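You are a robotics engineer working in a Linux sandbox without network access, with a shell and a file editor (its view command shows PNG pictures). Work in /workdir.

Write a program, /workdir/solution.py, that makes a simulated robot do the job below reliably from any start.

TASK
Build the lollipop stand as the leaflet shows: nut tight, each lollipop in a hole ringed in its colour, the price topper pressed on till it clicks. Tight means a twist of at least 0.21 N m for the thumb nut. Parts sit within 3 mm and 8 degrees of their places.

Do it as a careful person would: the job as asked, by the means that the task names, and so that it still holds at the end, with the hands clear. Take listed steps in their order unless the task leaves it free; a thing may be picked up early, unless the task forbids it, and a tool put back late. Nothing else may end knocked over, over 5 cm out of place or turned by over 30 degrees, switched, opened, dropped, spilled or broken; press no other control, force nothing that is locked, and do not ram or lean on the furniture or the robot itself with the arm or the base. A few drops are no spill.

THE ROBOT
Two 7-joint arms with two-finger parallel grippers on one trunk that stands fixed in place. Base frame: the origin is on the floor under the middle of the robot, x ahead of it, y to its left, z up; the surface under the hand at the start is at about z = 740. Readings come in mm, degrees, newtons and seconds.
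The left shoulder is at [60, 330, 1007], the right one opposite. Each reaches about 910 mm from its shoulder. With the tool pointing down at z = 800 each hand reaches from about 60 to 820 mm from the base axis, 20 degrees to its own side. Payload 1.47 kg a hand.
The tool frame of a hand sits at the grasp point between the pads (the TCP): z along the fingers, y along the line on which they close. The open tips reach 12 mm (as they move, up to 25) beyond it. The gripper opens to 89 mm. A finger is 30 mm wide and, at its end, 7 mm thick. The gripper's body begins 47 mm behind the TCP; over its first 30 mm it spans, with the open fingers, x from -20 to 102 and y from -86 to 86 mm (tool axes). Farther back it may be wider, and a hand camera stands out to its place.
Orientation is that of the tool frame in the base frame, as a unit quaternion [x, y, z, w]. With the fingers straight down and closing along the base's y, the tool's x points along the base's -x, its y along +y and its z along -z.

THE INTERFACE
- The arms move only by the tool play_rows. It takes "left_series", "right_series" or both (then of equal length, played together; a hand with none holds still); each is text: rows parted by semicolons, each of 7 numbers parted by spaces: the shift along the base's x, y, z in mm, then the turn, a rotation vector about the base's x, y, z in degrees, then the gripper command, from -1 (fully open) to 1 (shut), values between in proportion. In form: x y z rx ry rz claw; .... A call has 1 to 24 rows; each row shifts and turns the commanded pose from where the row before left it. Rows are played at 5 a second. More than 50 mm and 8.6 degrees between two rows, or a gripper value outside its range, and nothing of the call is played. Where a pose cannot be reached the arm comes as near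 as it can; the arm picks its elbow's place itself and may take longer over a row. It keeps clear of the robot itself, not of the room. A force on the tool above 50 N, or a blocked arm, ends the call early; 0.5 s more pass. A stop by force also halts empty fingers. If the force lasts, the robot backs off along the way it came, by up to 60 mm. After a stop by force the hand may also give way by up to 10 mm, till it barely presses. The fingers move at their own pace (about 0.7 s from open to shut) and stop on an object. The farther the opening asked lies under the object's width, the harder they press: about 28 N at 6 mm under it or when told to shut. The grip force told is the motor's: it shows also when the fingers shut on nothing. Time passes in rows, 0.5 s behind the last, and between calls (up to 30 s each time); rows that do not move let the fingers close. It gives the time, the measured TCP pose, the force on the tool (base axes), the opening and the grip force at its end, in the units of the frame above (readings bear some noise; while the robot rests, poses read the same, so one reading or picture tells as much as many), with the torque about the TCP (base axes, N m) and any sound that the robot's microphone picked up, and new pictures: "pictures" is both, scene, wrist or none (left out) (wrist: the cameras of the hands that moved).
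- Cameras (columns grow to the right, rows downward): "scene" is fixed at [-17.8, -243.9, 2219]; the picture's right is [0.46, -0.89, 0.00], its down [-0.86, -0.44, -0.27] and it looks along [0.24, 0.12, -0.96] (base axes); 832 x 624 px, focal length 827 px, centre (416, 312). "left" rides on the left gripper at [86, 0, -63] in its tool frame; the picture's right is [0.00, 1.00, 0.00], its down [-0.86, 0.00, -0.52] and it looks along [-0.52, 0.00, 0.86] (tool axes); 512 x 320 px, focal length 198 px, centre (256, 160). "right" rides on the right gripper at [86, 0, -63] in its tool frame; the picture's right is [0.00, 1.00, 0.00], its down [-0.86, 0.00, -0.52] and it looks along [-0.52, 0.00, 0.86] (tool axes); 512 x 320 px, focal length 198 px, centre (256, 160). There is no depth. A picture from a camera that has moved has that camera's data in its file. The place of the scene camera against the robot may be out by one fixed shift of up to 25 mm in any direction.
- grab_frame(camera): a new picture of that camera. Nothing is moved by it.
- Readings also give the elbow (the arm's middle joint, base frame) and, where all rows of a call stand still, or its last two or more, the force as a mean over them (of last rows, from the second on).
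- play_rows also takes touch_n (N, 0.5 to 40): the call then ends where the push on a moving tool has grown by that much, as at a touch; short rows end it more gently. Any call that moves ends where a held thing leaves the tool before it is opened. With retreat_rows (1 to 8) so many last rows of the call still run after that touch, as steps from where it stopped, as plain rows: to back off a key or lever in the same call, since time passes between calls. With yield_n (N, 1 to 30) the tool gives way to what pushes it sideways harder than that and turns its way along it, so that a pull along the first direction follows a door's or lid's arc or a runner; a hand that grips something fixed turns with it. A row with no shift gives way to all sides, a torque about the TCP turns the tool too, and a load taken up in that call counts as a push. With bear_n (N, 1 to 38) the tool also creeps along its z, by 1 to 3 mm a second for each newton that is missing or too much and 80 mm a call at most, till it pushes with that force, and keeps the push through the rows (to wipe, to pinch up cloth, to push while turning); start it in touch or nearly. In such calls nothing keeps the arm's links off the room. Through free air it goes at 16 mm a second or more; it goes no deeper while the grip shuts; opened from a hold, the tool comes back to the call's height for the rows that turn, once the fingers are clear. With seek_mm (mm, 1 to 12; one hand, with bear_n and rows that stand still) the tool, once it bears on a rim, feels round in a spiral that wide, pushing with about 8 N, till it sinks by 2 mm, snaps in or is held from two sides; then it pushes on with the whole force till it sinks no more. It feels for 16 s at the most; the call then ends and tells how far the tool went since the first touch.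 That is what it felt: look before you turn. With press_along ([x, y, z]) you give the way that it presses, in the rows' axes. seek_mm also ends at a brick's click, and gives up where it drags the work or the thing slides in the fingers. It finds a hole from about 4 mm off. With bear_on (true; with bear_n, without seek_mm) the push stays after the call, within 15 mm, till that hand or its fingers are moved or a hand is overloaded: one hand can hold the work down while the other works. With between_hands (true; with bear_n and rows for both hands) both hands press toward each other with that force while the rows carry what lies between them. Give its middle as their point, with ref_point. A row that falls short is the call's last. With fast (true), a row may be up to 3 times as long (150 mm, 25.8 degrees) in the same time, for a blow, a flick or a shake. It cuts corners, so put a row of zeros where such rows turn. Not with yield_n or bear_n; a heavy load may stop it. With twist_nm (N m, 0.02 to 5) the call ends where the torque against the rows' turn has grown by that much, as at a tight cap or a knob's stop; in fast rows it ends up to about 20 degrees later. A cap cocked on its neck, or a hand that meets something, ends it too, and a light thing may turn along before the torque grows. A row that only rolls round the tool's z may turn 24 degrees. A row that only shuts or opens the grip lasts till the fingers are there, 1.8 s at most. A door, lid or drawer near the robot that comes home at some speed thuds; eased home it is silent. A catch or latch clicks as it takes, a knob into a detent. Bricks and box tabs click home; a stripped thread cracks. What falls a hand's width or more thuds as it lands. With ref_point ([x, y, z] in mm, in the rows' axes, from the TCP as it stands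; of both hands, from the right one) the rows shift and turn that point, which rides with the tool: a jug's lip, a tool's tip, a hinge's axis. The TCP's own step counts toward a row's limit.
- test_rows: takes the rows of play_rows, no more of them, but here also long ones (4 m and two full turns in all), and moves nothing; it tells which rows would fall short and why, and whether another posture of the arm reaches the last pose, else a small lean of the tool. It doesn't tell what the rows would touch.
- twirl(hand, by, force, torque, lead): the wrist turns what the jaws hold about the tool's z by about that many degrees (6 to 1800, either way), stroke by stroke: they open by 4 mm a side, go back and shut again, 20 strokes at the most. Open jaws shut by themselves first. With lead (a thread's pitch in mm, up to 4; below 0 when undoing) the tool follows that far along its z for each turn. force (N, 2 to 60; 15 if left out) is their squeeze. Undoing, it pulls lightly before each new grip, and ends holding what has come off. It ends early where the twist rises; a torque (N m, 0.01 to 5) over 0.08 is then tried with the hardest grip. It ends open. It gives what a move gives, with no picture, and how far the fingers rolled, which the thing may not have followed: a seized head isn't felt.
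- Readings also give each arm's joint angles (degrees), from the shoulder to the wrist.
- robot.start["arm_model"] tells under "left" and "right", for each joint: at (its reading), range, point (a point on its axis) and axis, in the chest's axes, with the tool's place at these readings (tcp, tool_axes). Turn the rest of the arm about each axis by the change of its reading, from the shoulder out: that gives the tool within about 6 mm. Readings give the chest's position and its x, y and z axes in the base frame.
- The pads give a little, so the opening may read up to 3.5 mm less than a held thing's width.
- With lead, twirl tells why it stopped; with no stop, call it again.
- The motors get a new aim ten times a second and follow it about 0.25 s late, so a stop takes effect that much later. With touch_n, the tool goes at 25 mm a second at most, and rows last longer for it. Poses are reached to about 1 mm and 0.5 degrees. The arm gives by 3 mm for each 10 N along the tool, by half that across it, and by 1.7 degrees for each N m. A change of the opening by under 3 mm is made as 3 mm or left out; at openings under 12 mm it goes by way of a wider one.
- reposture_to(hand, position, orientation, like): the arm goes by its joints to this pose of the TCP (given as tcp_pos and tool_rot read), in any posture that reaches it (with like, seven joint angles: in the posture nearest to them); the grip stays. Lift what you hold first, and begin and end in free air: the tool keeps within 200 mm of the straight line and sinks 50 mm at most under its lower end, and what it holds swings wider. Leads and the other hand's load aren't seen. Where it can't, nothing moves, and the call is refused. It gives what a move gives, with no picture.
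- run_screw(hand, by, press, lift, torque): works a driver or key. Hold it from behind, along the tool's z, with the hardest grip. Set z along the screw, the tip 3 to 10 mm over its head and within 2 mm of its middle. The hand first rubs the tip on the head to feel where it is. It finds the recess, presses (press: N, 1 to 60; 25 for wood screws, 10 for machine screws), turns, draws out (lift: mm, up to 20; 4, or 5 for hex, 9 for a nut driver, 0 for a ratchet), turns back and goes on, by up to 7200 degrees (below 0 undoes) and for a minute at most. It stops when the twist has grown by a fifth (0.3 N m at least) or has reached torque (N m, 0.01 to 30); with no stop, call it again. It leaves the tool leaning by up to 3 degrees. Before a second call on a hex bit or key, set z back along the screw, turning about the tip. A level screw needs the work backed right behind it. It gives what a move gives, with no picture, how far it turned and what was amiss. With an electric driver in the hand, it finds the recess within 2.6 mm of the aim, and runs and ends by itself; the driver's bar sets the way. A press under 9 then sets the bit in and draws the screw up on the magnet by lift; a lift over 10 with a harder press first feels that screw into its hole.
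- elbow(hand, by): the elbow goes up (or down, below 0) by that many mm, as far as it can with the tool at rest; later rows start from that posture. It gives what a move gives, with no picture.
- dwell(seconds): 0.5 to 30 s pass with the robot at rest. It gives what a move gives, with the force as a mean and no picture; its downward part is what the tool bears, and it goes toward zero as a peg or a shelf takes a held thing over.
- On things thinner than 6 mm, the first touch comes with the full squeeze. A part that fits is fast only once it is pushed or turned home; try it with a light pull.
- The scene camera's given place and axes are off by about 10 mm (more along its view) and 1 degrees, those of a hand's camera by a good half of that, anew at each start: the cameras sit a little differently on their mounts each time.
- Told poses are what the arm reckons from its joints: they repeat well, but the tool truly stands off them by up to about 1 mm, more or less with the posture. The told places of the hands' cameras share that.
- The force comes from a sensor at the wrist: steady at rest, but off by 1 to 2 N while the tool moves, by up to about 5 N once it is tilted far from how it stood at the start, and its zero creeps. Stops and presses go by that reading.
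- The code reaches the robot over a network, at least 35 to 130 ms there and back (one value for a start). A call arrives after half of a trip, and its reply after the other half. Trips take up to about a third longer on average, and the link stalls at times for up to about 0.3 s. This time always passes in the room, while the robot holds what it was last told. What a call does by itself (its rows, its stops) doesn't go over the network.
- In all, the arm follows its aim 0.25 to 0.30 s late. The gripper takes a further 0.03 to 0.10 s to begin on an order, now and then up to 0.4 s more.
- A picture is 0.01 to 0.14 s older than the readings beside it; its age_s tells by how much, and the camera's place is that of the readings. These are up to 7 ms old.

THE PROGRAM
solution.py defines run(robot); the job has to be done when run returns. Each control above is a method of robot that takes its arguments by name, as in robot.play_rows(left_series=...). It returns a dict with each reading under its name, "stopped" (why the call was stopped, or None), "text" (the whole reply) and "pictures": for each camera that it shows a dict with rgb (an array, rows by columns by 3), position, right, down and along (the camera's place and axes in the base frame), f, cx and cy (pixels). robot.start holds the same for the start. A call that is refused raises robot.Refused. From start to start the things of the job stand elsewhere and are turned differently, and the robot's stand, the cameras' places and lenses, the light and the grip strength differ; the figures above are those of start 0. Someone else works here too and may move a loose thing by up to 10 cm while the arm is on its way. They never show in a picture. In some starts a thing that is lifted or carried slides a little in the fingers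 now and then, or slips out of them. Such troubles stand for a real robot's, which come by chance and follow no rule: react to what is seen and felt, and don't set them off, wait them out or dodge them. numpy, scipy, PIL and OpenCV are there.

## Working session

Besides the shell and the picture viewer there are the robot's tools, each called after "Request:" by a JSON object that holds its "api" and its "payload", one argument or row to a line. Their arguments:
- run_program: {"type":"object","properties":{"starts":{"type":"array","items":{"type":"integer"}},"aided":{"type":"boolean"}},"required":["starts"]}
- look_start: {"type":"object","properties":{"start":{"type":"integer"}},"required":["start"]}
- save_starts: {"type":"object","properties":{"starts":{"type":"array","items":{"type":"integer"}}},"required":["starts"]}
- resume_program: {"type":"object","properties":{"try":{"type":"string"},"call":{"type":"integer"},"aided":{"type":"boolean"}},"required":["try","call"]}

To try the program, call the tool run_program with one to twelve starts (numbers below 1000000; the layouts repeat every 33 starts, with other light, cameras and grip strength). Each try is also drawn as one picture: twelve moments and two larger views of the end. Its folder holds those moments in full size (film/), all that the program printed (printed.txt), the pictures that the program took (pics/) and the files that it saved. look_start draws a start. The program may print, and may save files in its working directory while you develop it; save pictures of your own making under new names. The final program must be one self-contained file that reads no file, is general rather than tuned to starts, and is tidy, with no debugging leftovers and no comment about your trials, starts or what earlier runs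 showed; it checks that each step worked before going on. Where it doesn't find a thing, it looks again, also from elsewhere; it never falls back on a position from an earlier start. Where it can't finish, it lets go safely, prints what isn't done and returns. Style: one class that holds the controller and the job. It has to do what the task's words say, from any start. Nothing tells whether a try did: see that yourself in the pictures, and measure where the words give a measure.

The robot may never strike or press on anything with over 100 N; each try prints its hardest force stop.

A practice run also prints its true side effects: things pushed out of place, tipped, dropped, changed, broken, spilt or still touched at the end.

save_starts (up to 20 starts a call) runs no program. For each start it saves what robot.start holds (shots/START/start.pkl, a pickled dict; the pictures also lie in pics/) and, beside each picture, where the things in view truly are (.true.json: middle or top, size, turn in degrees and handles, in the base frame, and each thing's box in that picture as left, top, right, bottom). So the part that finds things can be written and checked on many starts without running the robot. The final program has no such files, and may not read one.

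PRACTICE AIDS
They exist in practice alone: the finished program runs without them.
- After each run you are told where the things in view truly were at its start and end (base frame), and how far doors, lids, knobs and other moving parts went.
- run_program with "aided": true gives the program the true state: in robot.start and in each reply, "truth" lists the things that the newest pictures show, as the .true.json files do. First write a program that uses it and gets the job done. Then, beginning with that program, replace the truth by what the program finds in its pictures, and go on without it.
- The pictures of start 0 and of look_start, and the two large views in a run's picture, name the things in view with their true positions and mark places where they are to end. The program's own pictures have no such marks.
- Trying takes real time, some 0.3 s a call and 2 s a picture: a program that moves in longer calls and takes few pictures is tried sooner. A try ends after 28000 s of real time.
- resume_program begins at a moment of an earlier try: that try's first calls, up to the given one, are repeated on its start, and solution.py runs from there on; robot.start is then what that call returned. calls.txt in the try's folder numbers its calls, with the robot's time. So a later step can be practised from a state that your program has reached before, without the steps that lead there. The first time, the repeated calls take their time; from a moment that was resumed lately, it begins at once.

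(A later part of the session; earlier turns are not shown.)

```bash
cd /workdir && cat src/m_motion.py src/n_seeing.py src/o_handling.py
```

```text
# ----------------------------------------------------------------- the job

# The parts in the leaflet's order, each with its seat's height over the table and the tool's leans that clear the post.
COLUMN = (("spacer", 16, (35, 39)), ("large tier", 38, (30, 34)), ("spacer", 80, (22, 28)),
          ("small tier", 102, (0, -12, 12)), ("collar", 140, (0, -10, 10)), ("nut", 149, (0,)))
TAPER = (105, 137)
PITCH, TIGHT = 1.25, 0.3
GAUGES = ("foot", "large tier", "small tier")
# Passes over the table: x, the cameras' yaw, and the left hand's y at each stop; the right hand keeps 600 from it.
SURVEYS = (((470, 235, (100, 290, 480)), (570, 120, (560, 370, 180))),
           ((340, 130, (520, 340, 160)), (450, 200, (60, 240, 420))),
           ((380, 180, (110, 330, 550)), (600, 170, (460, 290, 120))))


class Setback(Exception):
    """A step has failed in a way that a fresh look may mend."""


class StandBuilder:
    """The controller of both arms, and the job."""

    def __init__(self, robot):
        self.robot = robot
        self.state = dict(robot.start)
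        chest, chest_axes = np.array(self.state["chest position"]), np.array(self.state["chest axes"])
        self.arms = {h: arm_from_model(robot.start["arm_model"][h], chest, chest_axes) for h in HANDS}
        self.aim = {h: self.pose(h) for h in HANDS}
        self.gap = dict.fromkeys(HANDS, FULL_GAP)
        self.held = dict.fromkeys(HANDS)
        self.mounts = {h: np.zeros(6) for h in HANDS}
        self.balance = {}
        self.references = []
        self.loose = []
        self.stack = []
        self.planted = {}
        self.sighted = set()
        self.tight = self.clicked = False

    # ------------------------------------------------------------ controller

    def pose(self, hand):
        return np.array(self.state[f"{hand}_tcp_pos"]), Rotation.from_quat(self.state[f"{hand}_tool_rot"]).as_matrix()

    def force(self, hand):
        return np.array(self.state[f"{hand}_ft_force"])

    def opening(self, hand):
        return self.state[f"{hand}_finger_gap"]

    def call(self, control, **options):
        reply = getattr(self.robot, control)(**options)
        self.state.update(reply)
        return reply

    def steps(self, hand, path, step, sweep):
        """Cuts a path of poses into steps of at most step mm and sweep degrees; gives the pose after each."""
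        poses = [self.aim[hand]]
        for place, rot in path:
            start, start_rot = poses[-1]
            spin = rotvec(rot @ start_rot.T)
            count = max(1, int(np.ceil(max(norm(place - start) / step, norm(spin) / sweep))))
            poses += [(start + s * (place - start), turn(s * spin) @ start_rot) for s in np.arange(1, count + 1) / count]
        return poses[1:]

    def rows(self, hand, poses):
        claw = 1 - 2 * self.gap[hand] / FULL_GAP
        rows = [np.r_[b[0] - a[0], rotvec(b[1] @ a[1].T), claw] for a, b in zip([self.aim[hand], *poses], poses)]
        return "; ".join(" ".join(f"{value:.4f}" for value in row) for row in rows)

    def play(self, paths, step=48.0, sweep=8.4, rest=0, look=False, **options):
        """Plays a path of poses for each hand named. Gives why it was stopped, if it was."""
        series = {h: self.steps(h, path, step, sweep) for h, path in paths.items()}
        length = max(len(poses) for poses in series.values()) + max(rest, look)
        for first in range(0, length, 24):
            part = {h: (poses + poses[-1:] * length)[first:min(first + 24, length)] for h, poses in series.items()}
            texts = {f"{h}_series": self.rows(h, poses) for h, poses in part.items()}
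            pictures = "wrist" if look and first + 24 >= length else "none"
            stopped = self.call("play_rows", pictures=pictures, **texts, **options)["stopped"]
            for hand, poses in part.items():
                self.aim[hand] = self.commanded(hand, poses, stopped, options)
            if stopped:
                return stopped
        return None

    def commanded(self, hand, poses, stopped, options):
        """The pose that the next rows will start from."""
        place, rot = self.pose(hand)
        if "bear_n" in options or stopped and "on the row's line" not in stopped:
            return place, rot
        if stopped:
            start, way = self.aim[hand][0], unit(poses[-1][0] - self.aim[hand][0])
            return start + way * ((place - start) @ way), min(poses, key=lambda pose: norm(pose[0] - place))[1]
        astray = norm(place - poses[-1][0]) > 6 or norm(rotvec(rot @ poses[-1][1].T)) > 4
        return (place, rot) if astray else poses[-1]

    def move(self, hand, pose=None, **options):
        """Moves a hand in a straight line."""
        return self.play({hand: [pose or self.aim[hand]]}, **options)

    def shift(self, hand, by, **options):
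        return self.move(hand, (self.aim[hand][0] + by, self.aim[hand][1]), **options)

    def grip(self, hand, gap, **options):
        """Drives the fingers to an opening, and waits for them."""
        self.gap[hand] = float(np.clip(gap, 0, FULL_GAP))
        self.move(hand, **options)

    def settle(self, hand, pose, point=0 * UP, tolerance=0.4):
        """Moves a hand to a pose, and corrects it till a point of the tool truly stands plumb with its place."""
        self.move(hand, pose, step=12, rest=1)
        for _ in range(3):
            error = (compose(pose, (point, np.eye(3)))[0] - compose(self.pose(hand), (point, np.eye(3)))[0]) * vec(1, 1, 0)
            if norm(error) < tolerance:
                break
            self.shift(hand, 0.8 * error, rest=1)

    def route(self, hand, pose, height=0.0, inset=0.0, bulge=0.0):
        """A path to a pose that turns the wrist the way round which its joints allow.

        It keeps to a height but for an inset at each end, and bulges toward the robot."""
        (start, start_rot), (place, rot) = self.aim[hand], pose
        arm, now = self.arms[hand], np.array(self.state[f"{hand}_joint angles"])
        between = forward(arm, np.radians(np.linspace(now, postures(arm, place, rot)[0][0], 12)))[1]
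        yaws = np.unwrap([split_rotation(r)[1] for r in [start_rot, *between, rot]], period=360)
        first, last = np.r_[split_rotation(start_rot)[0], yaws[0]], np.r_[split_rotation(rot)[0], yaws[-1]]
        count = int(np.ceil(max((norm(place - start) + 2 * bulge) / 45, norm(last - first) / 8, 1 + 3 * (inset > 0))))
        path = []
        for s in np.linspace(0, 1, count + 1):
            point, angles = start + s * (place - start) - bulge * np.sin(np.pi * s) * EX, first + s * (last - first)
            point[2] += max(height - point[2], 0) * (min(1, s / inset, (1 - s) / inset) if inset else 1)
            path.append((point, turn(angles[:3]) @ tool_axes(angles[3])))
        return path[int(path[0][0][2] < start[2] + 0.5):] + [pose] * int(path[-1][0][2] > place[2] + 0.5)

    def room_along(self, hand, poses, solid, tree):
        """The room that a hand, its arm and its load have at each of some poses; and which poses are out of reach."""
        joints, costs = postures(self.arms[hand], *(np.array(part) for part in zip(*poses)))
        gaps = {self.gap[hand], self.opening(hand)} if self.held[hand] is None else {self.opening(hand)}
        room = np.array([min(clearance(pose, gap, solid) for gap in gaps) for pose in poses])
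        if self.held[hand] is not None:
            load = solid_of([self.held[hand]])
            load = load[::len(load) // 150 + 1]
            for k, pose in enumerate(poses):
                body = placed(load, *pose)
                away, nearest = tree.query(body[:, :3])
                room[k] = min(room[k], (np.minimum(away - solid[nearest, 3], body[:, 2] - TABLE) - body[:, 3]).min())
        able = np.isfinite(costs)
        return np.minimum(room, np.where(able, arm_clearance(self.arms[hand], joints, solid), np.inf)), ~able

    def travel(self, hand, pose, **options):
        """Takes a hand to a pose by the lowest way that is free."""
        other = OTHER[hand]
        solid = np.r_[self.solid(), gripper_solid(self.pose(other), self.opening(other)),
                      solid_of([self.carried(other)] if self.held[other] is not None else [])]
        tree = cKDTree(solid[:, :3])
        wanted = min(18, self.room_along(hand, [self.aim[hand], pose], solid, tree)[0].min() - 1)
        low = min(self.aim[hand][0][2], pose[0][2])
        ways = [(0, 0, 0)] + [(height, inset, bulge) for bulge in (0, 110) for height in range(880, 1200, 55)
                              for inset in (0.3, 0) if height > low]
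        best, limit = None, np.inf
        for rank, way in enumerate(ways):
            if 0.1 * rank >= limit:
                break
            path = self.route(hand, pose, *way)
            room, beyond = self.room_along(hand, self.steps(hand, path, 24, 9), solid, tree)
            cost = 0.1 * rank + 0.3 * beyond.sum() + max(wanted - room.min(), 0) * 0.5
            if cost < limit and room.min() > min(wanted, 3):
                best, limit = path, cost
        if best is None:
            raise Setback(f"the {hand} hand finds no free way")
        stopped = self.play({hand: best}, **options)
        self.check_load(hand)
        if not stopped and self.aim[hand][0] is not pose[0] and norm(self.aim[hand][0] - pose[0]) < 60:
            stopped = self.move(hand, pose, **options)
        if stopped or norm(self.pose(hand)[0] - pose[0]) > 6:
            raise Setback(f"the {hand} hand did not get where it was sent ({stopped})")

    def park(self, hand):
        """Takes a hand out of the other's way."""
        pose = vec(340, 460 * SIDE[hand], 1030), tool_axes(180 + 20 * SIDE[hand])
        if norm(self.aim[hand][0] - pose[0]) > 10:
            self.travel(hand, pose)
            if abs(self.state[f"{hand}_joint angles"][2]) > 25:
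                self.call("reposture_to", hand=hand, position=pose[0].tolist(), like=postures(self.arms[hand], *pose)[0][0].tolist(),
                          orientation=Rotation.from_matrix(pose[1]).as_quat().tolist())
                self.aim[hand] = self.pose(hand)

    # ---------------------------------------------------------------- seeing

    def view(self, hand):
        """A hand camera's newest picture."""
        if hand not in (self.state["pictures"] or {}):
            self.move(hand, look=True)
        view = make_view(self.state["pictures"][hand], hand, self.pose(hand), self.opening(hand), self.mounts[hand])
        if hand in self.balance:
            find_tones(view, self.balance[hand])
        return view

    def built(self):
        return self.stack + list(self.planted.values())

    def solid(self, without=None):
        return solid_of([t for t in self.loose + self.built() if t is not without])

    def carried(self, hand):
        """What a hand holds, where it is now."""
        return put(self.held[hand], compose(self.pose(hand), pose_of(self.held[hand])))

    def gauge(self):
        """The topmost part of the stand that shows well where the stand is."""
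        return [t for t in self.stack if t.kind in GAUGES][-1]

    def follow(self, part, seen):
        """Moves all that is built along with one of its parts."""
        spin = seen.rot @ part.rot.T if norm(rotvec(seen.rot @ part.rot.T)) > 3 else np.eye(3)
        start, end = part.place * vec(1, 1, 0), seen.place * vec(1, 1, 0)
        for thing in self.built():
            thing.place, thing.rot = end + spin @ (thing.place - start), spin @ thing.rot
        part.rot = seen.rot

    def find_stand(self, views, region):
        """Finds the stand again, wherever in a region it has got to. Gives how far that is from where it was."""
        gauge = self.gauge()
        level, was = gauge.place[2], gauge.place
        tried = [examine(views, gauge.kind, place, yaw, level=level)
                 for place, yaw in [(was, 0)] + candidates(blanked(views, self.stack[1:-1]), gauge.kind, region, 2, level)]
        seen = max(tried, key=lambda t: t.support)
        if credibility(seen) < 1:
            raise Setback("the stand is not to be seen")
        spin = wrap(azimuth(seen.rot[:, 0]) - azimuth(gauge.rot[:, 0]), 90) if gauge.kind in RINGS else 0
        self.follow(gauge, altered(seen, rot=turn(spin * UP) @ gauge.rot))
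        return norm(gauge.place - was)

    def scan(self, passes):
        """Pictures of the table from above, taken with both hands."""
        views, solid = [], self.solid()
        self.gap = dict.fromkeys(HANDS, FULL_GAP)
        for x, yaw, stops in passes:
            for y in stops:
                height = 1010 + 50 * (len(self.stack) > len(COLUMN) + 1)
                poses = {h: (vec(x, y - 300 + 300 * SIDE[h], height), tool_axes(yaw, -31)) for h in HANDS}
                if min(clearance(pose, FULL_GAP, solid) for pose in poses.values()) > 25:
                    self.play({h: self.route(h, poses[h], height) for h in HANDS}, look=True)
                    views += [self.view(h) for h in HANDS]
        return views

    def calibrate(self, views):
        """Learns each camera's colour cast and mounting from the first pictures of the table."""
        for hand in HANDS:
            self.balance[hand] = table_colour([v for v in views if v.hand == hand])
        for view in views:
            find_tones(view, self.balance[view.hand])
        marks = [altered(t, views=views) for t in detect(views, ("foot", "large tier", "block"), WHOLE_TABLE, rough=True)]
        fit(marks, (14, 8, 5, 3, 2), self.mounts)
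        self.references = detect(views, [k for k in SEARCH if k not in COLOURS], WHOLE_TABLE)
        self.references = [t for t in self.references if t.kind not in ("leaflet", "topper", "peg block")]
        fit(self.references, (3, 2), self.mounts)

    def missing(self):
        known = [t.kind for t in self.loose + self.built()]
        return [kind for kind, count in COUNTS.items() if known.count(kind) < count]

    def survey(self):
        """Finds everything on the table; while something is missing, looks again from elsewhere."""
        views = []
        for passes in SURVEYS:
            views = views[-12:] + self.scan(passes)
            if not self.balance:
                self.calibrate(views)
            if not self.stack:
                self.stack = detect(views, ["foot"], WHOLE_TABLE)
            elif self.find_stand(views, WHOLE_TABLE) > 4:
                self.sighted.clear()
            known = self.loose if passes is not SURVEYS[0] else []
            self.loose = known + detect(views, [k for k in SEARCH if k != "foot"], WHOLE_TABLE, self.built() + known)
            for thing in self.loose + self.stack:
                thing.views = []
            if not self.missing():
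                break

    def look_round(self, hand, target, distance, count):
        """Pictures of a place from several sides."""
        self.park(OTHER[hand])
        self.gap[hand] = FULL_GAP
        views = []
        for pose in viewpoints(self.arms[hand], target, distance, count, self.solid()):
            self.travel(hand, pose, look=True)
            views.append(self.view(hand))
        return views

    def sight_stand(self, hand):
        """Measures with one hand's camera just where the stand is and how it is turned."""
        for _ in range(3):
            if hand in self.sighted:
                return
            axis = self.stack[0].place
            views = self.look_round(hand, axis + 90 * UP, 215 + 40 * bool(self.planted), 4)
            if self.find_stand(views, (axis[:2] - 150, axis[:2] + 150)) < 15:
                marks = [altered(t, views=views) for t in self.stack if t.kind in GAUGES][-2:]
                self.references = self.references[:9] + marks
                fit(self.references, (4, 2, 1.5), self.mounts)
                self.follow(self.gauge(), marks[-1])
                if marks[-1].kind == "foot":
                    self.stack[0].rot = turn(post_yaw(views, self.stack[0].place) * UP)
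                self.sighted.add(hand)
        if hand not in self.sighted:
            raise Setback("the stand does not stay where it is")

    # -------------------------------------------------------------- handling

    def check_load(self, hand):
        held = self.held[hand]
        if held is not None and self.opening(hand) < held.width - 3:
            self.held[hand] = None
            raise Setback(f"the {held.kind} has slipped out of the {hand} hand")

    def pinch(self, hand, width, **options):
        """Closes the fingers, and tells whether they have something of this width between them."""
        self.grip(hand, width - 10, **options)
        return width - 2.5 < self.opening(hand) < width + 2.5

    def pick(self, thing, grasp):
        """Takes a thing off the table, with a last look at it on the way down."""
        hand = grasp.hand
        self.park(OTHER[hand])
        self.gap[hand] = grasp.opening
        self.travel(hand, raised(grasp.pose, HOVER), look=True)
        seen = refit(thing, [self.view(hand)])
        if seen is None or norm(seen.place - thing.place) > 8:
            raise Setback(f"the {thing.kind} is not where it was")
        spin = turn(rotvec(seen.rot @ thing.rot.T) * UP) if thing.kind in LYING else np.eye(3)
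        pose = (seen.place - thing.place) * vec(1, 1, 0) + thing.place + spin @ (grasp.pose[0] - thing.place), spin @ grasp.pose[1]
        if descent_room(pose, grasp.opening, grasp.width, self.solid(thing)) < 0:
            pose = grasp.pose
        self.move(hand, raised(pose, 32))
        self.shift(hand, (pose[0] - self.pose(hand)[0]) * vec(0.7, 0.7, 0) + (pose[0][2] - self.aim[hand][0][2]) * UP, step=5, touch_n=5)
        if self.pose(hand)[0][2] > pose[0][2] + 3:
            raise Setback(f"the fingers met something on their way to the {thing.kind}")
        if not self.pinch(hand, grasp.width, look=True):
            raise Setback(f"the fingers did not close on the {thing.kind}")
        self.loose = [t for t in self.loose if t is not thing]
        self.take(hand, seen, grasp.width)
        self.lift(hand)

    def take(self, hand, thing, width):
        """Notes how a thing sits between the fingers that have just closed on it."""
        tool = self.pose(hand)
        place, rot = compose(inverse(tool), pose_of(thing))
        if thing.kind in LYING:
            rot = swing(rot[:, 2], unit(rot[:, 2] * vec(1, width > 20 and thing.kind in COLOURS, 1))) @ rot
        thing = put(thing, compose(tool, (place * vec(1, 0, 1), rot)))
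        if thing.kind not in LYING:
            thing = refit(thing, [self.view(hand)]) or thing
            place, rot = compose(inverse(tool), pose_of(thing))
        self.held[hand] = altered(thing, place=place * vec(1, 0, 1), rot=rot, width=width, views=[])

    def lift(self, hand):
        """Lifts what a hand has taken, drawing it out first if it lies under the stand's rim."""
        body, axis = solid_of([self.carried(hand)]), self.stack[0].place
        under = 98 - (norm(body[:, :2] - axis[:2]) - body[:, 3]).min()
        if len(self.stack) > 2 and under > 0 and body[:, 2].min() < TABLE + 30:
            self.shift(hand, 4 * UP)
            self.shift(hand, under * unit((self.aim[hand][0] - axis) * vec(1, 1, 0)), step=10)
        self.shift(hand, 12 * UP, step=6)
        self.shift(hand, (HOVER - 12) * UP, step=25)
        self.check_load(hand)

    def release(self, hand, gap):
        self.held[hand] = None
        self.grip(hand, gap)

    def lay_down(self, hand, users=()):
        """Lays what a hand holds on a free part of the table that the users' hands reach well."""
        held = self.held[hand]
        gap, keep_off = min(held.width + 18, 50), None if held.kind == "foot" else self.stack[0].place
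        pose = free_spot(self.arms, hand, users or [hand], held, self.pose(hand), gap, self.solid(), keep_off)
        if pose is None:
            raise Setback(f"there is no room to lay the {held.kind} down")
        self.travel(hand, raised(pose, HOVER))
        self.move(hand, raised(pose, 14), step=25)
        self.move(hand, raised(pose, -6), step=3, touch_n=2.5)
        self.check_load(hand)
        self.loose.append(at_rest(self.carried(hand)))
        self.release(hand, gap)
        self.shift(hand, HOVER * UP, step=25)

    def relocate(self, thing, users):
        """Moves a thing to where it is easier to take."""
        grasp = best_grasp(self.arms, all_grasps(thing), self.solid(thing))
        if grasp is None:
            raise Setback(f"no hand can take the {thing.kind}")
        self.pick(thing, grasp)
        self.lay_down(grasp.hand, users)

    def hand_over(self, giver, lean, taking):
        """Passes a lollipop or the topper to the other hand, which takes it by its upper end."""
        taker, held = OTHER[giver], self.held[giver]
        giving = meeting(self.arms, giver, held, taking, self.solid())
        if giving is None:
            raise Setback("the hands find no place to meet")
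        self.travel(giver, giving)
        width, opening, standoff = (4.5, 30, 60) if held.kind == "topper" else (2 * HEAD, 45, 45)
        self.gap[taker] = opening
        expected = pose_of(self.carried(giver))
        self.travel(taker, backed(compose(expected, taking), standoff))
        self.play({h: [self.aim[h]] for h in HANDS}, look=True)
        self.check_load(giver)
        slack = vec(3, 3, 5, 3, 3, 5) if held.kind == "topper" else vec(3, 3, 5, 0.02, 0.02, 0.02)
        seen = fit([altered(held, place=0 * UP, rot=np.eye(3), slack=slack,
                            views=[in_frame(self.view(h), *expected) for h in HANDS])], (10, 6, 3, 2))
        if seen.support < 0.3:
            raise Setback(f"the {held.kind} does not sit in the {giver} hand as it should")
        pose = compose(compose(expected, pose_of(seen)), taking)
        self.move(taker, backed(pose, standoff - 10))
        self.shift(taker, pose[0] - self.pose(taker)[0], step=5, touch_n=4)
        if norm(self.pose(taker)[0] - pose[0]) > 4 or not self.pinch(taker, width):
            self.grip(taker, opening)
            self.move(taker, backed(self.aim[taker], standoff))
            raise Setback(f"the {taker} hand did not get hold of the {held.kind}")
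        self.held[taker] = altered(put(held, axial_grip(held.kind, lean)), width=width)
        self.release(giver, held.width + 22)
        self.move(giver, backed(self.aim[giver], 60), step=20)
        self.check_load(taker)
        self.park(giver)
```

```bash
cd /workdir && cat src/p_job.py dev/plan.py dev/lab.py dev/exp.py tmp/m.py
```

```text
    # ------------------------------------------------------------ the column

    def lying(self, kind):
        things = [t for t in self.loose if t.kind == kind]
        if not things:
            raise Setback(f"no {kind} is to be seen")
        return things

    def holes(self, colour):
        """The free holes ringed in a colour: each as its tier's place in the stack and its ring's number."""
        return [(k, n) for k, part in enumerate(self.stack) for n, ring in enumerate(RINGS.get(part.kind, ()))
                if ring[0] == colour and (k, n) not in self.planted]

    def hole_place(self, hole):
        part = self.stack[hole[0]]
        return part.place + part.rot @ RINGS[part.kind][hole[1]][1]

    def finished_solid(self):
        """The stand as it will be."""
        foot = self.stack[0]
        parts = [make_thing(kind, foot.place + seat * UP, foot.rot) for kind, seat, _ in COLUMN]
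        return solid_of([foot, *parts, *(make_thing(colour, p.place + p.rot @ at + (STICK - HOLE_DEPTH) * UP, DOWN)
                                         for p in parts for colour, at in RINGS.get(p.kind, ()))])

    def crowding(self):
        """The loose parts that the finished stand would cover or keep the hands from."""
        axis, stand = self.stack[0].place, self.finished_solid()
        for thing in self.loose:
            near = norm(solid_of([thing])[:, :2] - axis[:2]).min()
            if thing.kind in (*COLOURS, "topper", "nut", "collar", "spacer", "small tier") and near < 190:
                fixed = solid_of([t for t in self.loose if t.kind in ("block", "peg block", "leaflet")])
                grasp = best_grasp(self.arms, all_grasps(thing), np.r_[stand, fixed], limit=4)
                if near < 104 or grasp is None:
                    yield thing

    def make_room(self):
        """Moves aside what lies too near the foot, while the hands can still get at it."""
        for thing in list(self.crowding()):
            if best_grasp(self.arms, all_grasps(thing), self.solid(thing)) is not None:
                self.relocate(thing, HANDS if thing.kind in LYING else ["left"])

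    def plan_threading(self, kind, seat, leans):
        """The best part of a kind, with a grasp that brings it onto the post; and the hands that reach the post."""
        foot, yaws = self.stack[0], np.arange(0, 360, 10)
        solid = solid_of(self.loose + self.stack[1:]) if leans[0] else self.solid()
        costs = {(h, lean): delivery_costs(self.arms[h], [upright_grip(kind, foot.place + seat * UP, yaw, lean) for yaw in yaws],
                                           50, solid, POST_TOP + 15 - seat) + 0.5 * (h not in self.sighted)
                 for h in HANDS for lean in leans}

        def sequel_for(thing):
            def sequel(hand, grasp):
                spins = yaws - grasp.yaw
                if kind in RINGS:
                    spins = azimuth(foot.rot[:, 0]) - azimuth(thing.rot[:, 0]) + np.arange(0, 360, 90)
                dear = costs[hand, grasp.lean][np.round((grasp.yaw + spins) / 10).astype(int) % len(yaws)]
                dear = dear + np.abs(wrap(spins)) / 300
                return dear.min(), spins[dear.argmin()]
            return sequel
        plans = [(best_grasp(self.arms, upright_grasps(t, leans), self.solid(t), sequel_for(t)), t) for t in self.lying(kind)]
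        able = [h for h in HANDS if any(np.isfinite(costs[h, lean]).any() for lean in leans)]
        return *min(plans, key=lambda plan: plan[0].cost if plan[0] else np.inf), able

    def thread(self, kind, seat, leans):
        """Brings a part down the post onto its seat."""
        self.sight_stand("left")
        if kind == "large tier":
            self.make_room()
        for _ in range(3):
            grasp, thing, able = self.plan_threading(kind, seat, leans)
            if not able:
                raise Setback("no hand reaches the post")
            if grasp is None:
                self.relocate(thing, able[:1])
            elif grasp.hand not in self.sighted:
                self.sight_stand(grasp.hand)
            else:
                break
        else:
            raise Setback(f"no hand can bring the {kind} to the post")
        hand = grasp.hand
        self.pick(thing, grasp)
        yaw = azimuth(self.carried(hand).rot[:, 0]) + grasp.plan
        if kind in RINGS:
            yaw += wrap(azimuth(self.stack[0].rot[:, 0]) - yaw, 90)
        self.travel(hand, self.on_post(hand, POST_TOP + 15, yaw), look=True)
        self.check_stand(hand)
        self.lower(hand, seat, yaw)
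        part = altered(self.carried(hand), place=self.stack[0].place + seat * UP)
        self.stack.append(altered(part, rot=turn(azimuth(part.rot[:, 0]) * UP)))
        if kind == "nut":
            self.held[hand] = None
            self.screw(hand)
        else:
            self.release(hand, 50)
        self.shift(hand, (TABLE + POST_TOP + 45 - self.aim[hand][0][2]) * UP, step=25, look=True)
        self.check_stand(hand)

    def on_post(self, hand, height, yaw):
        """The tool's pose that holds its part upright on the post's axis."""
        return compose((self.stack[0].place + height * UP, turn(yaw * UP)), inverse(pose_of(self.held[hand])))

    def check_stand(self, hand):
        """Corrects the stand's place by a hand's newest picture, as far as its load leaves the stand in sight."""
        view, gauge = self.view(hand), self.gauge()
        if self.held[hand] is not None:
            view = behind(view, [self.carried(hand)])
        seen = fit([altered(gauge, views=[view])], (8, 4, 2, 1.5))
        if seen.sighted >= 40:
            if seen.support < 0.3:
                raise Setback("the stand is not where it was")
            self.follow(gauge, seen)

    def lower(self, hand, seat, yaw):
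        """Lowers a held part over the stud and along the post till it bears on its seat."""
        held = self.held[hand]
        end = seat + 7 * (held.kind == "nut")
        twists = [4, -4, 8, -8, 13, -13, 19, -19, 26, -26, 34, -34, 42, -42]
        self.settle(hand, self.on_post(hand, POST_TOP + 3, yaw), held.place)
        for _ in range(24):
            height = self.carried(hand).place[2] - TABLE
            goal, step = next((goal, step) for goal, step in ((POST_TOP - 8, 2), (max(TAPER[1], end + 6), 5),
                                                              (max(TAPER[1] - 20, end + 6), 3), (end + 6, 5), (end - 6, 2), (-99, 0))
                              if goal < height - 2)
            if not step:
                raise Setback(f"the {held.kind} met no seat")
            stopped = self.shift(hand, (goal - height) * UP, step=step, touch_n=4)
            self.check_load(hand)
            height = self.carried(hand).place[2] - TABLE
            if stopped and height < end + 2.5:
                return
            if stopped and held.kind in RINGS and TAPER[0] < height < TAPER[1] and twists:
                self.shift(hand, (TAPER[1] - height) * UP)
                self.settle(hand, self.on_post(hand, TAPER[1], yaw + twists.pop(0)), held.place)
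            elif stopped:
                self.move(hand, rest=3, bear_n=5, seek_mm=4 if height > POST_TOP - 6 else 2, press_along=[0, 0, -1])
        raise Setback(f"the {held.kind} does not go down the post")

    def screw(self, hand):
        """Turns the nut between the fingers down the thread till it is tight."""
        for _ in range(6):
            stopped = self.call("twirl", hand=hand, by=1080, force=20, torque=TIGHT, lead=PITCH)["stopped"]
            self.aim[hand], self.gap[hand] = self.pose(hand), self.opening(hand)
            if stopped and "torque asked for" in stopped:
                self.tight = True
                return
        raise Setback("the nut does not come tight")

    # --------------------------------------------------------- the lollipops

    def plan_passing(self, kind, targets):
        """The best thing of a kind, with a grasp from which the other hand can stand it at one of the targets.

        The targets are places for the thing, by a key each."""
        solid, yaws, ends = self.solid(), np.arange(0, 360, 15), {}
        for hand in HANDS:
            for lean in (0, -10, -20):
                options = [(key, (place - rot @ axial_grip(kind, lean)[0], rot))
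                           for key, place in targets.items() for rot in (tool_axes(yaw, lean) for yaw in yaws)]
                costs = delivery_costs(self.arms[hand], [pose for _, pose in options], 36, solid, 50)
                ends[hand, lean] = costs.min() + abs(lean + 5) / 15 + 0.5 * (hand not in self.sighted), options[costs.argmin()]

        def sequel_for(thing):
            def sequel(hand, grasp):
                giving, best = compose(inverse(pose_of(thing)), grasp.pose), (np.inf, None)
                for lean in (0, -10, -20):
                    cost, (key, pose) = ends[OTHER[hand], lean]
                    for taking in taking_poses(kind, giving, lean) if cost < best[0] else ():
                        total = cost + tightness(passing_room(giving, grasp.width + 22, taking), 15, 5)
                        best = min(best, (total, (lean, taking, key, pose)), key=lambda entry: entry[0])
                return best
            return sequel
        best = None, self.lying(kind)[0]
        for thing in self.lying(kind):
            grasp = best_grasp(self.arms, (socket_grasps if kind == "topper" else stick_grasps)(thing), self.solid(thing),
                               sequel_for(thing), best[0].cost if best[0] else np.inf)
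            best = (grasp, thing) if grasp else best
        return best

    def fetch(self, kind, targets):
        """Gets a lollipop or the topper into the hand that is to stand it. Gives the hand, the target's key and the pose."""
        for _ in range(3):
            grasp, thing = self.plan_passing(kind, targets())
            if grasp is None:
                self.relocate(thing, HANDS)
            elif OTHER[grasp.hand] not in self.sighted:
                self.sight_stand(OTHER[grasp.hand])
            else:
                lean, taking, key, pose = grasp.plan
                self.pick(thing, grasp)
                self.hand_over(grasp.hand, lean, taking)
                return OTHER[grasp.hand], key, pose
        raise Setback(f"no hand can bring the {kind} to the stand")

    def plant(self, colour):
        """Stands a lollipop in a free hole of its colour."""
        seated = (STICK - HOLE_DEPTH) * UP
        hand, hole, pose = self.fetch(colour, lambda: {hole: self.hole_place(hole) + seated for hole in self.holes(colour)})
        tier = self.stack[hole[0]]
        self.travel(hand, raised(pose, HOLE_DEPTH + 22), look=True)
        views = []
        for attempt in range(8):
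            for height in (7, 2.5):
                mouth = self.aim_stick(hand, hole, views)
                tip, upright = self.stick_pose(hand, mouth + height * UP, pose[1])
                if height > 5:
                    self.move(hand, upright, step=10, look=True)
            self.settle(hand, upright, tip)
            self.shift(hand, -(HOLE_DEPTH + 7) * UP, step=2.5, touch_n=2)
            self.check_load(hand)
            depth = mouth[2] - compose(self.pose(hand), (tip, np.eye(3)))[0][2]
            if depth > HOLE_DEPTH - 5:
                break
            self.shift(hand, (depth + 7) * UP, step=10, look=True)
        else:
            raise Setback(f"the {colour} lollipop does not go into its hole")
        self.release(hand, 38)
        self.planted[hole] = make_thing(colour, mouth + seated, DOWN)
        self.shift(hand, 45 * UP, step=15, look=True)

    def aim_stick(self, hand, hole, views):
        """Measures from a new picture how the held lollipop sits, and gives the place of its hole."""
        view, held, tier = self.view(hand), self.held[hand], self.stack[hole[0]]
        seen = fit([altered(tier, views=[behind(view, [self.carried(hand)])])], (8, 4, 2, 1.5))
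        if seen.support < 0.25:
            raise Setback("the stand is not where it was")
        self.follow(tier, seen)
        ring = fit([altered(tier, place=self.hole_place(hole), parts=[spot(held.kind, 9.25, 0)], solid=beads(0 * UP),
                            slack=ROUND, views=[view])], (2, 1.5))
        views[:] = views[-1:] + [in_frame(view, *view.tool)]
        head = fit([altered(held, views=views[-1:], slack=vec(2, 0.3, 2, 0.02, 0.02, 0.02))], (6, 3, 2, 1.5)).place
        way, clarity = held_stick(views, head, held.rot[:, 2])
        if clarity > 0.3:
            self.held[hand] = put(held, (head, frame(way, EX)))
        return ring.place if ring.support > 0.5 else self.hole_place(hole)

    def stick_pose(self, hand, target, rot):
        """A held stick's tip in the tool frame, and the tool's pose, near some axes, that stands it upright at a target."""
        held = self.held[hand]
        tip, rot = held.place + STICK * held.rot[:, 2], swing(rot @ held.rot[:, 2], -UP) @ rot
        return tip, (target - rot @ tip, rot)

    # --------------------------------------------------------------- the job

    def recover(self):
        """Frees the hands and takes a fresh look at everything."""
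        for hand in HANDS:
            if self.held[hand] is None:
                self.grip(hand, max(self.gap[hand], min(self.opening(hand) + 15, 50)))
            if self.aim[hand][0][2] < 1000:
                near = norm(self.aim[hand][0][:2] - self.stack[0].place[:2]) < 130
                self.shift(hand, max((TABLE + POST_TOP + 70 if near else TABLE + 110) - self.aim[hand][0][2], 0) * UP, step=20)
        for hand in sorted(HANDS, key=lambda h: self.held[h] is not None):
            if self.held[hand] is not None:
                self.lay_down(hand)
            self.park(hand)
        self.survey()

    def persist(self, done, step, *arguments):
        """Works at a step till it is done, starting afresh after each setback."""
        setbacks, troubled = 0, False
        while troubled or not done():
            try:
                if troubled:
                    self.recover()
                    troubled = False
                else:
                    step(*arguments)
            except Setback as setback:
                print(f"Setback: {setback}.")
                setbacks, troubled = setbacks + 1, True
                if setbacks > 6:
                    raise

    def build(self):
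        self.persist(lambda: self.stack, self.survey)
        for count, part in enumerate(COLUMN, 2):
            self.persist(lambda: len(self.stack) >= count, self.thread, *part)
        for colour in COLOURS:
            self.persist(lambda: not self.holes(colour), self.plant, colour)


def run(robot):
    StandBuilder(robot).build()
# offline walk through the plan on a surveyed layout
exec(open('/workdir/dev/lab.py').read())
exec(compile(''.join(open(f).read() for f in sorted(glob.glob('/workdir/src/[m-z]_*.py'))),'job','exec'))
START=pickle.load(open('/workdir/shots/0/start.pkl','rb'))
def dry(s,verbose=False):
    W,m=pickle.load(open(f'/workdir/tmp/world{s}.pkl','rb'))[:2]
    b=StandBuilder(SimpleNamespace(start=START)); T=[make_thing(*w) for w in W]
    b.stack=[t for t in T if t.kind=='foot']; b.loose=[t for t in T if t.kind!='foot']; b.sighted=set(HANDS); out=[]
    def remove(t): b.loose=[u for u in b.loose if u is not t]
    def relocate(t,users):
        g=best_grasp(b.arms,all_grasps(t),b.solid(t))
        if g is None: out.append(f'!STUCK {t.kind}{t.place.astype(int)}'); remove(t); return False
        remove(t); held=altered(put(t,compose(inverse(g.pose),pose_of(t))),width=g.width)
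        p=free_spot(b.arms,g.hand,users,held,g.pose,min(g.width+18,50),b.solid(),b.stack[0].place)
        if p is None: out.append(f'!NOSPOT {t.kind}'); return False
        u=at_rest(put(held,compose(p,pose_of(held)))); b.loose.append(u); out.append(f'[move {t.kind}{t.place[:2].astype(int)}>{u.place[:2].astype(int)} {g.hand[0]} w{g.width:.0f} {g.cost:.1f}]'); return True
    for kind,seat,leans in COLUMN:
        if kind=='large tier':
            for t in list(b.crowding()): out.append('crowd'); relocate(t,HANDS if t.kind in LYING else ['left'])
        g,t,able=b.plan_threading(kind,seat,leans)
        if g is None and able and relocate(t,able[:1]): g,t,able=b.plan_threading(kind,seat,leans)
        if g is None: out.append(f'!FAIL {kind} {able}')
        else: out.append(f'{kind[:3]}:{g.hand[0]}{g.cost:.0f}')
        remove(t); b.stack.append(make_thing(kind,b.stack[0].place+seat*UP,b.stack[0].rot))
    for kind in [c for c in COLOURS for _ in range(4)]+['topper']:
        if not any(t.kind==kind for t in b.loose): out.append('!none'); continue
        tg={0:b.stack[0].place+163*UP} if kind=='topper' else {h:b.hole_place(h)+70*UP for h in b.holes(kind)}
        g,t=b.plan_passing(kind,tg)
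        if g is None:
            if not relocate(t,HANDS): continue
            g,t=b.plan_passing(kind,tg)
        remove(t)
        if g is None: out.append(f'!FAIL {kind}'); continue
        lean,taking,key,pose=g.plan
        held=put(t,compose(inverse(g.pose),pose_of(t))); mt=meeting(b.arms,g.hand,held,taking,b.solid())
        out.append(f'{kind[0]}:{g.hand[0]}{g.cost:.0f}'+(f'/{lean}' if lean else '')+('!NOMEET' if mt is None else ''))
        if verbose: print(kind,t.place,g.hand,round(g.cost,1),g.opening,split_rotation(g.pose[1]),lean,compose(mt,pose_of(held))[0] if mt else None,split_rotation(pose[1])[1].round())
        if kind!='topper': b.planted[key]=make_thing(kind,tg[key],DOWN)
    return out
if __name__=='__main__':
    for s in map(int,sys.argv[1:]):
        t0=time.time(); o=dry(s,len(sys.argv)==2); print(s,'%.0fs'%(time.time()-t0),' '.join(o),flush=True)
import pickle,glob,time,sys
for _f in sorted(glob.glob('/workdir/src/[a-l]_*.py')): exec(compile(open(_f).read(),_f,'exec'))
np.set_printoptions(precision=2,suppress=True,linewidth=170)
def rec_view(p,mount=np.zeros(6)):
    h=p['hand']; st=p['st']
    return make_view(p,h,(np.array(st[h+'_tcp_pos']),Rotation.from_quat(st[h+'_tool_rot']).as_matrix()),st[h+'_finger_gap'],mount)
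def load_survey(s):
    D=pickle.load(open(sorted(glob.glob(f'/workdir/runs/01[5-7]_start{s}/views.pkl'))[-1],'rb'))
    V=[rec_view(p) for p in D['views']]
    bal={h:table_colour([v for v in V[:12] if v.hand==h]) for h in HANDS}
    for v in V: find_tones(v,bal[v.hand])
    return V,D
def draw(view,things,scale=1,extra=None):
    im=cv2.resize(view.rgb.clip(0,255).astype(np.uint8),None,fx=scale,fy=scale,interpolation=cv2.INTER_CUBIC)
    for t in things:
        for tone,pts,out in outline(view,t):
            for q in ((project(view,pts)+0.5)*scale-0.5):
                if 0<=q[0]<im.shape[1]-1 and 0<=q[1]<im.shape[0]-1: im[int(round(q[1])),int(round(q[0]))]=(0,0,255)
        if getattr(t,'kind','') in ('red','green','yellow'):
            a,b=((project(view,t.place+np.outer([60,82.5],t.rot[:,2]))+0.5)*scale-0.5).round().astype(int)
            cv2.line(im,tuple(map(int,a)),tuple(map(int,b)),(255,0,255),1)
    if extra is not None:
        for q in ((project(view,extra)+0.5)*scale-0.5):
            if 0<=q[0]<im.shape[1]-1 and 0<=q[1]<im.shape[0]-1: im[int(round(q[1])),int(round(q[0]))]=(255,0,255)
    return im
def crop(view,things,point,mm,size=300,extra=None):
    c=project(view,point); d=((point-view.place)@view.rot)[2]; sc=size/(2*mm*view.f/d)
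    M=np.array([[sc,0,size/2-sc*c[0]],[0,sc,size/2-sc*c[1]]]); im=cv2.warpAffine(np.float32(view.rgb),M,(size,size),flags=cv2.INTER_CUBIC).clip(0,255).astype(np.uint8)
    def dots(P,col):
        for q in project(view,P)*sc+M[:,2]:
            if 0<=q[0]<size-1 and 0<=q[1]<size-1: im[int(q[1]):int(q[1])+2,int(q[0]):int(q[0])+2]=col
    for t in things:
        for tone,pts,out in outline(view,t): dots(pts,(0,0,255))
        if getattr(t,'kind','') in ('red','green','yellow'): dots(t.place+np.outer([30,45,60,82.5],t.rot[:,2]),(255,0,255))
    if extra is not None: dots(extra,(0,255,255))
    return im
def sheet(ims,cols,f='/workdir/tmp/a.png'):
    ims=list(ims); ims+= [np.zeros_like(ims[0])]*(-len(ims)%cols)
    cv2.imwrite(f,np.vstack([np.hstack(ims[i:i+cols]) for i in range(0,len(ims),cols)])[...,::-1])
def edge_cost(views,t,reach=3):
    E=[];n=0
    for v in views:
        for part,p,o in outline(v,t):
            ok=visible(v,p)
            if ok.sum()<3: continue
            off,good,sl=find_edges(v,part.tone,p[ok],o[ok],reach); E.append(off[good]/norm(sl[good]))
    return np.concatenate(E)
def solve_dims(views,t,build,d,refit,reach=4,n=6):
    d=np.array(d,float)
    def cost(d):
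        t.parts=build(d); e=edge_cost(views,t,reach); return np.mean(np.log1p((e/0.8)**2))
    from scipy.optimize import minimize
    for it in range(n):
        d=minimize(cost,d,method='Nelder-Mead',options=dict(maxfev=25*len(d),initial_simplex=np.vstack([d,d+1.5*np.eye(len(d))]))).x
        c=cost(d); refit()
    return d,c
CAL0={'left':np.array([-1.09,2.97,12.08,.624,-.082,.589]),'right':np.array([2.8,1.6,5.35,.11,-.353,.275])}
def load_shots(run):
    V=[]
    for f in sorted(glob.glob('/workdir/runs/%s*/shot*.pkl'%run)):
        p=pickle.load(open(f,'rb')); v=rec_view(p,CAL0[p['hand']]); v.tag=p['tag']; mount_view(v,CAL0[v.hand]); V.append(v)
    for h in HANDS:
        W=[v for v in V if v.hand==h]
        if W:
            bal=table_colour(W)
            for v in W: find_tones(v,bal)
    return V
def found_pts(v,t,reach=3):
    E=[]
    for part,p,o in outline(v,t):
        ok=visible(v,p)
        if ok.sum()<3: continue
        off,good,sl=find_edges(v,part.tone,p[ok],o[ok],reach); n=sl.copy(); sc=norm(n[:,:2]); n[:,2]=0
        E.append((p[ok]+(off/sc**2)[:,None]*n@v.rot.T)[good])
    return np.concatenate(E) if E else None
VERBOSE=False
CALIBRATING=('foot','large tier','small tier','block','spacer','collar','nut')
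def survey(V):
    m={h:np.zeros(6) for h in HANDS}
    big=detect(V,('foot','large tier','block'),WHOLE_TABLE,rough=True)
    for t in big: t.views=V
    fit(big,(14,8,5,3,2),m)
    T=big+detect(V,[k for k in SEARCH],WHOLE_TABLE,big)
    fit([t for t in T if t.kind in CALIBRATING],(3,2),m)
    for t in T:
        if t.kind in COLOURS: fit_lollipop(t,(3,2))
        elif t.kind not in CALIBRATING: fit([t],(3,2))
    return T,m
def compare(T,truth):
    out=[]; seen=set()
    for t in truth:
        k={'stand foot':'foot','thumb nut':'nut','price topper':'topper'}.get(t['name'],t['name'].replace(' lollipop','')); c=vec(*t['centre'])
        P=[x.place+35*x.rot[:,2] if k in COLOURS else x.place+UP*t['size'][2]/2 for x in T if x.kind==k]
        if not P: out.append((k,'MISSING')); continue
        i=np.argmin(norm(np.array(P)-c)); e=P[i]-c
        if norm(e)>3: out.append((k,c.astype(int).tolist(),e.round(1).tolist()))
    return out
import pickle,sys
exec(open('/workdir/src/a_geometry.py').read()); exec(open('/workdir/dev/old_motion.py').read())
np.set_printoptions(precision=2,suppress=True,linewidth=170)
class X(StandBuilder):
    n=0
    def __init__(s,robot):
        if 'arm_model' not in robot.start:
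            robot.start['arm_model']=pickle.load(open('/workdir/shots/0/start.pkl','rb'))['arm_model']
        super().__init__(robot)
    def log(s,h,tag=''):
        t=s.state['text'].split('\n'); extra=[l for l in t if not l.startswith(('left_','right_','chest','t:','left joints','right joints','pictures'))]
        print('%-9s'%tag,s.state['t'],h[0],s.state[h+'_tcp_pos'],np.round(s.state[h+'_joint angles']).astype(int).tolist(),'gap',s.state[h+'_finger_gap'],'F',s.state[h+'_ft_force'],'M',s.state[h+'_moment'],extra or '')
    def shot(s,h,tag=''):
        r=s.move(h,pictures='wrist'); s.n+=1
        rec=dict(r['pictures'][h]); rec['st']={k:v for k,v in s.state.items() if k not in('pictures','truth','arm_model')}; rec['tag']=tag; rec['hand']=h
        pickle.dump(rec,open('shot%03d.pkl'%s.n,'wb'))
    def trim(s,h,p):
        for k in range(3):
            s.move(h); e=np.array(p)-s.pose(h)[0]
            if norm(e[:2])<0.3: break
            s.shift(h,e*0.8)
import sys,glob
from PIL import Image, ImageDraw
# usage: m.py run scale cols n1 n2 ...
run=glob.glob('runs/%s*'%sys.argv[1])[0]; sc=float(sys.argv[2]); cols=int(sys.argv[3]); ns=sys.argv[4:]
fs=[f for n in ns for f in sorted(glob.glob(run+'/pics/%03d_*.png'%int(n)))]
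w,h=int(512*sc),int(320*sc)
M=Image.new('RGB',(w*cols,h*((len(fs)+cols-1)//cols)))
for k,f in enumerate(fs):
    i=Image.open(f).convert('RGB').resize((w,h),Image.LANCZOS); ImageDraw.Draw(i).text((3,3),f.split('/')[-1],fill=(255,0,255))
    M.paste(i,((k%cols)*w,(k//cols)*h))
M.save('tmp/a.png')
```

View /workdir/start0/pics/000_scene.png

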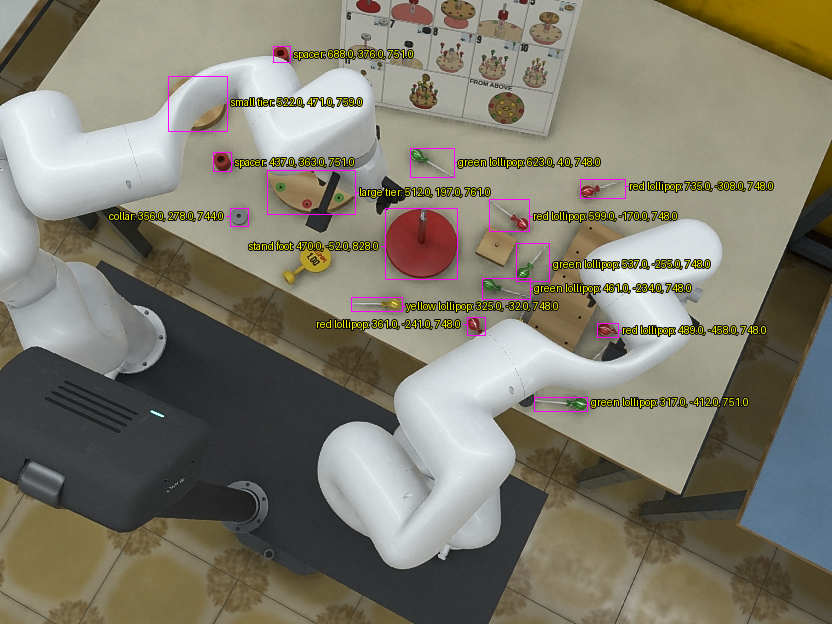

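```bash
cd /workdir && ls runs && head -12 runs/013_start0/calls.txt | cut -c1-220 && tail -3 runs/013_start0/calls.txt | cut -c1-200 && ls runs/013_start0 runs/013_start0/pics | head -40 && cat runs/013_start0/pics/$(ls runs/013_start0/pics | grep json | tail -1) | head -c 600
```

```text
002_start1
005_start0
006_start0
007_start0
008_start0
009_start0
010_start0
011_start0
012_start3
012_start8
013_start0
014_start3
015_start33
015_start34
015_start35
015_start36
015_start37
015_start38
015_start39
015_start40
015_start41
015_start42
015_start43
1 4.4 s play_rows
2 7.8 s play_rows
3 8.6 s play_rows
4 9.4 s play_rows
5 10.3 s play_rows
6 12.1 s play_rows
7 12.9 s play_rows
8 13.8 s play_rows
9 14.6 s play_rows
10 15.4 s play_rows
11 16.2 s play_rows
12 17.1 s play_rows
251 517.0 s play_rows
252 517.8 s play_rows
253 518.9 s play_rows
runs/013_start0:
calls.txt
film
film.png
pics
printed.txt
shot001.pkl
shot002.pkl
shot003.pkl
shot004.pkl
shot005.pkl
shot006.pkl
shot007.pkl
shot008.pkl
shot009.pkl
shot010.pkl
shot011.pkl
shot012.pkl
shot013.pkl
shot014.pkl
shot015.pkl
shot016.pkl
shot017.pkl
shot018.pkl
shot019.pkl
shot020.pkl
shot021.pkl
shot022.pkl
shot023.pkl
shot024.pkl
shot025.pkl
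shot026.pkl
shot027.pkl
shot028.pkl
shot029.pkl
shot030.pkl
solution.py

runs/013_start0/pics:
213_right.json
{"position": [429.0, 104.0, 1001.0], "right": [1.0, 0.0025, -0.0001], "down": [0.0021, -0.8566, 0.5159], "along": [0.0012, -0.5159, -0.8566], "f": 197.5, "cx": 256.0, "cy": 160.0, "age_s": 0.031}
```

```bash
cd /workdir && (timeout 560 python dev/plan.py 34 35 36 37 38 > tmp/plan1.txt 2>&1 &  timeout 560 python dev/plan.py 39 40 41 42 43 > tmp/plan2.txt 2>&1; wait); cat tmp/plan1.txt tmp/plan2.txt
```

```text
34 29s spa:l0 crowd [move topper[394 115]>[635  40] r w25 0.2] lar:l0 spa:r0 sma:l0 col:l0 nut:l0 r:l0 r:l0 r:r0 r:l0 g:l0 g:l0 g:l0 [move green[ 444 -358]>[ 405 -177] r w25 4.4] g:l0 y:r1 y:r1 y:r0 y:r5 t:r0
35 26s spa:l0 crowd [move red[517 -68]>[339 125] l w4 -0.0] lar:l0 spa:l0 sma:l0 col:l0 nut:l0 r:r0 r:r0 r:l3 [move red[ 492 -430]>[408 129] r w25 2.0] r:r0 g:r0 g:r0 g:r0 g:l12 y:l0 y:r0 y:r0 y:l1 t:r1
36 23s spa:l0 crowd [move topper[ 628 -192]>[371  52] l w25 6.9] lar:l0 [move spacer[876 307]>[645 300] l w30 2.5] spa:l0 sma:l0 col:l0 nut:l0 r:r0 r:l0 r:r0 r:r4/-10 g:r0 g:r1 g:r2 g:r3/-10 y:r0 y:r0 y:r0 y:r0/-10 t:r0/-10
37 23s spa:l0 crowd [move topper[ 588 -125]>[342 170] r w25 0.3] lar:l0 spa:l0 sma:r0 col:r0 nut:r0 r:r0 r:r2 r:r5 !STUCK red[ 344 -362  752] g:r0 g:l0 g:r1 g:r9 y:r0 y:r1 y:r1 y:r3 t:r0
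38 26s spa:l0 lar:l0 spa:l0 sma:l1 col:r0 nut:r0 r:r0 r:l1 r:l2 [move red[ 253 -208]>[ 343 -109] l w25 2.0] r:l0/-10 g:l0 g:r0 g:r0 g:r8 y:r0 y:l0 y:l0 y:r0 t:l0/-10
39 36s spa:l0 lar:l0 spa:l0 sma:r0 col:l0 nut:r0 r:r0 r:r0 r:r12/-10 [move red[ 309 -463]>[335 -60] r w25 2.3] r:l0 g:l0 g:r0 g:r1 [move green[ 467 -342]>[404 -99] r w25 2.0] g:l0 y:r0 y:r0/-10 y:r0/-10 y:r1/-10 t:l1/-10
40 25s spa:l0 lar:l0 spa:l0 sma:r0 col:r0 nut:l0 r:r0 r:l0 [move red[ 545 -212]>[408 169] r w25 4.1] r:r0 r:r0 g:l0 g:l0 g:l0 g:r1 y:l0 y:r2 y:r16 !none t:r0
41 30s spa:l0 crowd !STUCK topper[487  15 752] lar:l0 spa:l0 sma:l0 col:l0 nut:r0 r:r0 r:r0 r:r0 r:l4 g:l0 g:r0 g:l7 [move green[ 665 -207]>[362 -20] r w25 2.0] g:l0 y:l0 y:l0 y:r5 !STUCK yellow[ 521 -110  752] !none
42 22s spa:l0 lar:l0 spa:l0 sma:l0 col:l0 nut:l0 r:l0 r:l0 r:r0 r:r0 g:r0 g:r0 g:r0 g:r4 y:r0 y:r0 y:r0 y:l0/-10 t:r0
43 30s spa:l0 crowd [move green[471 -16]>[339 -85] l w4 -0.0] lar:l0 spa:l0 sma:l0 col:r0 nut:l1 r:l0 r:r0 r:r0 !STUCK red[ 434 -318  752] g:l0 g:l0 g:r1 g:r4 y:l0 y:r0 y:r5 y:r8 t:r1
```

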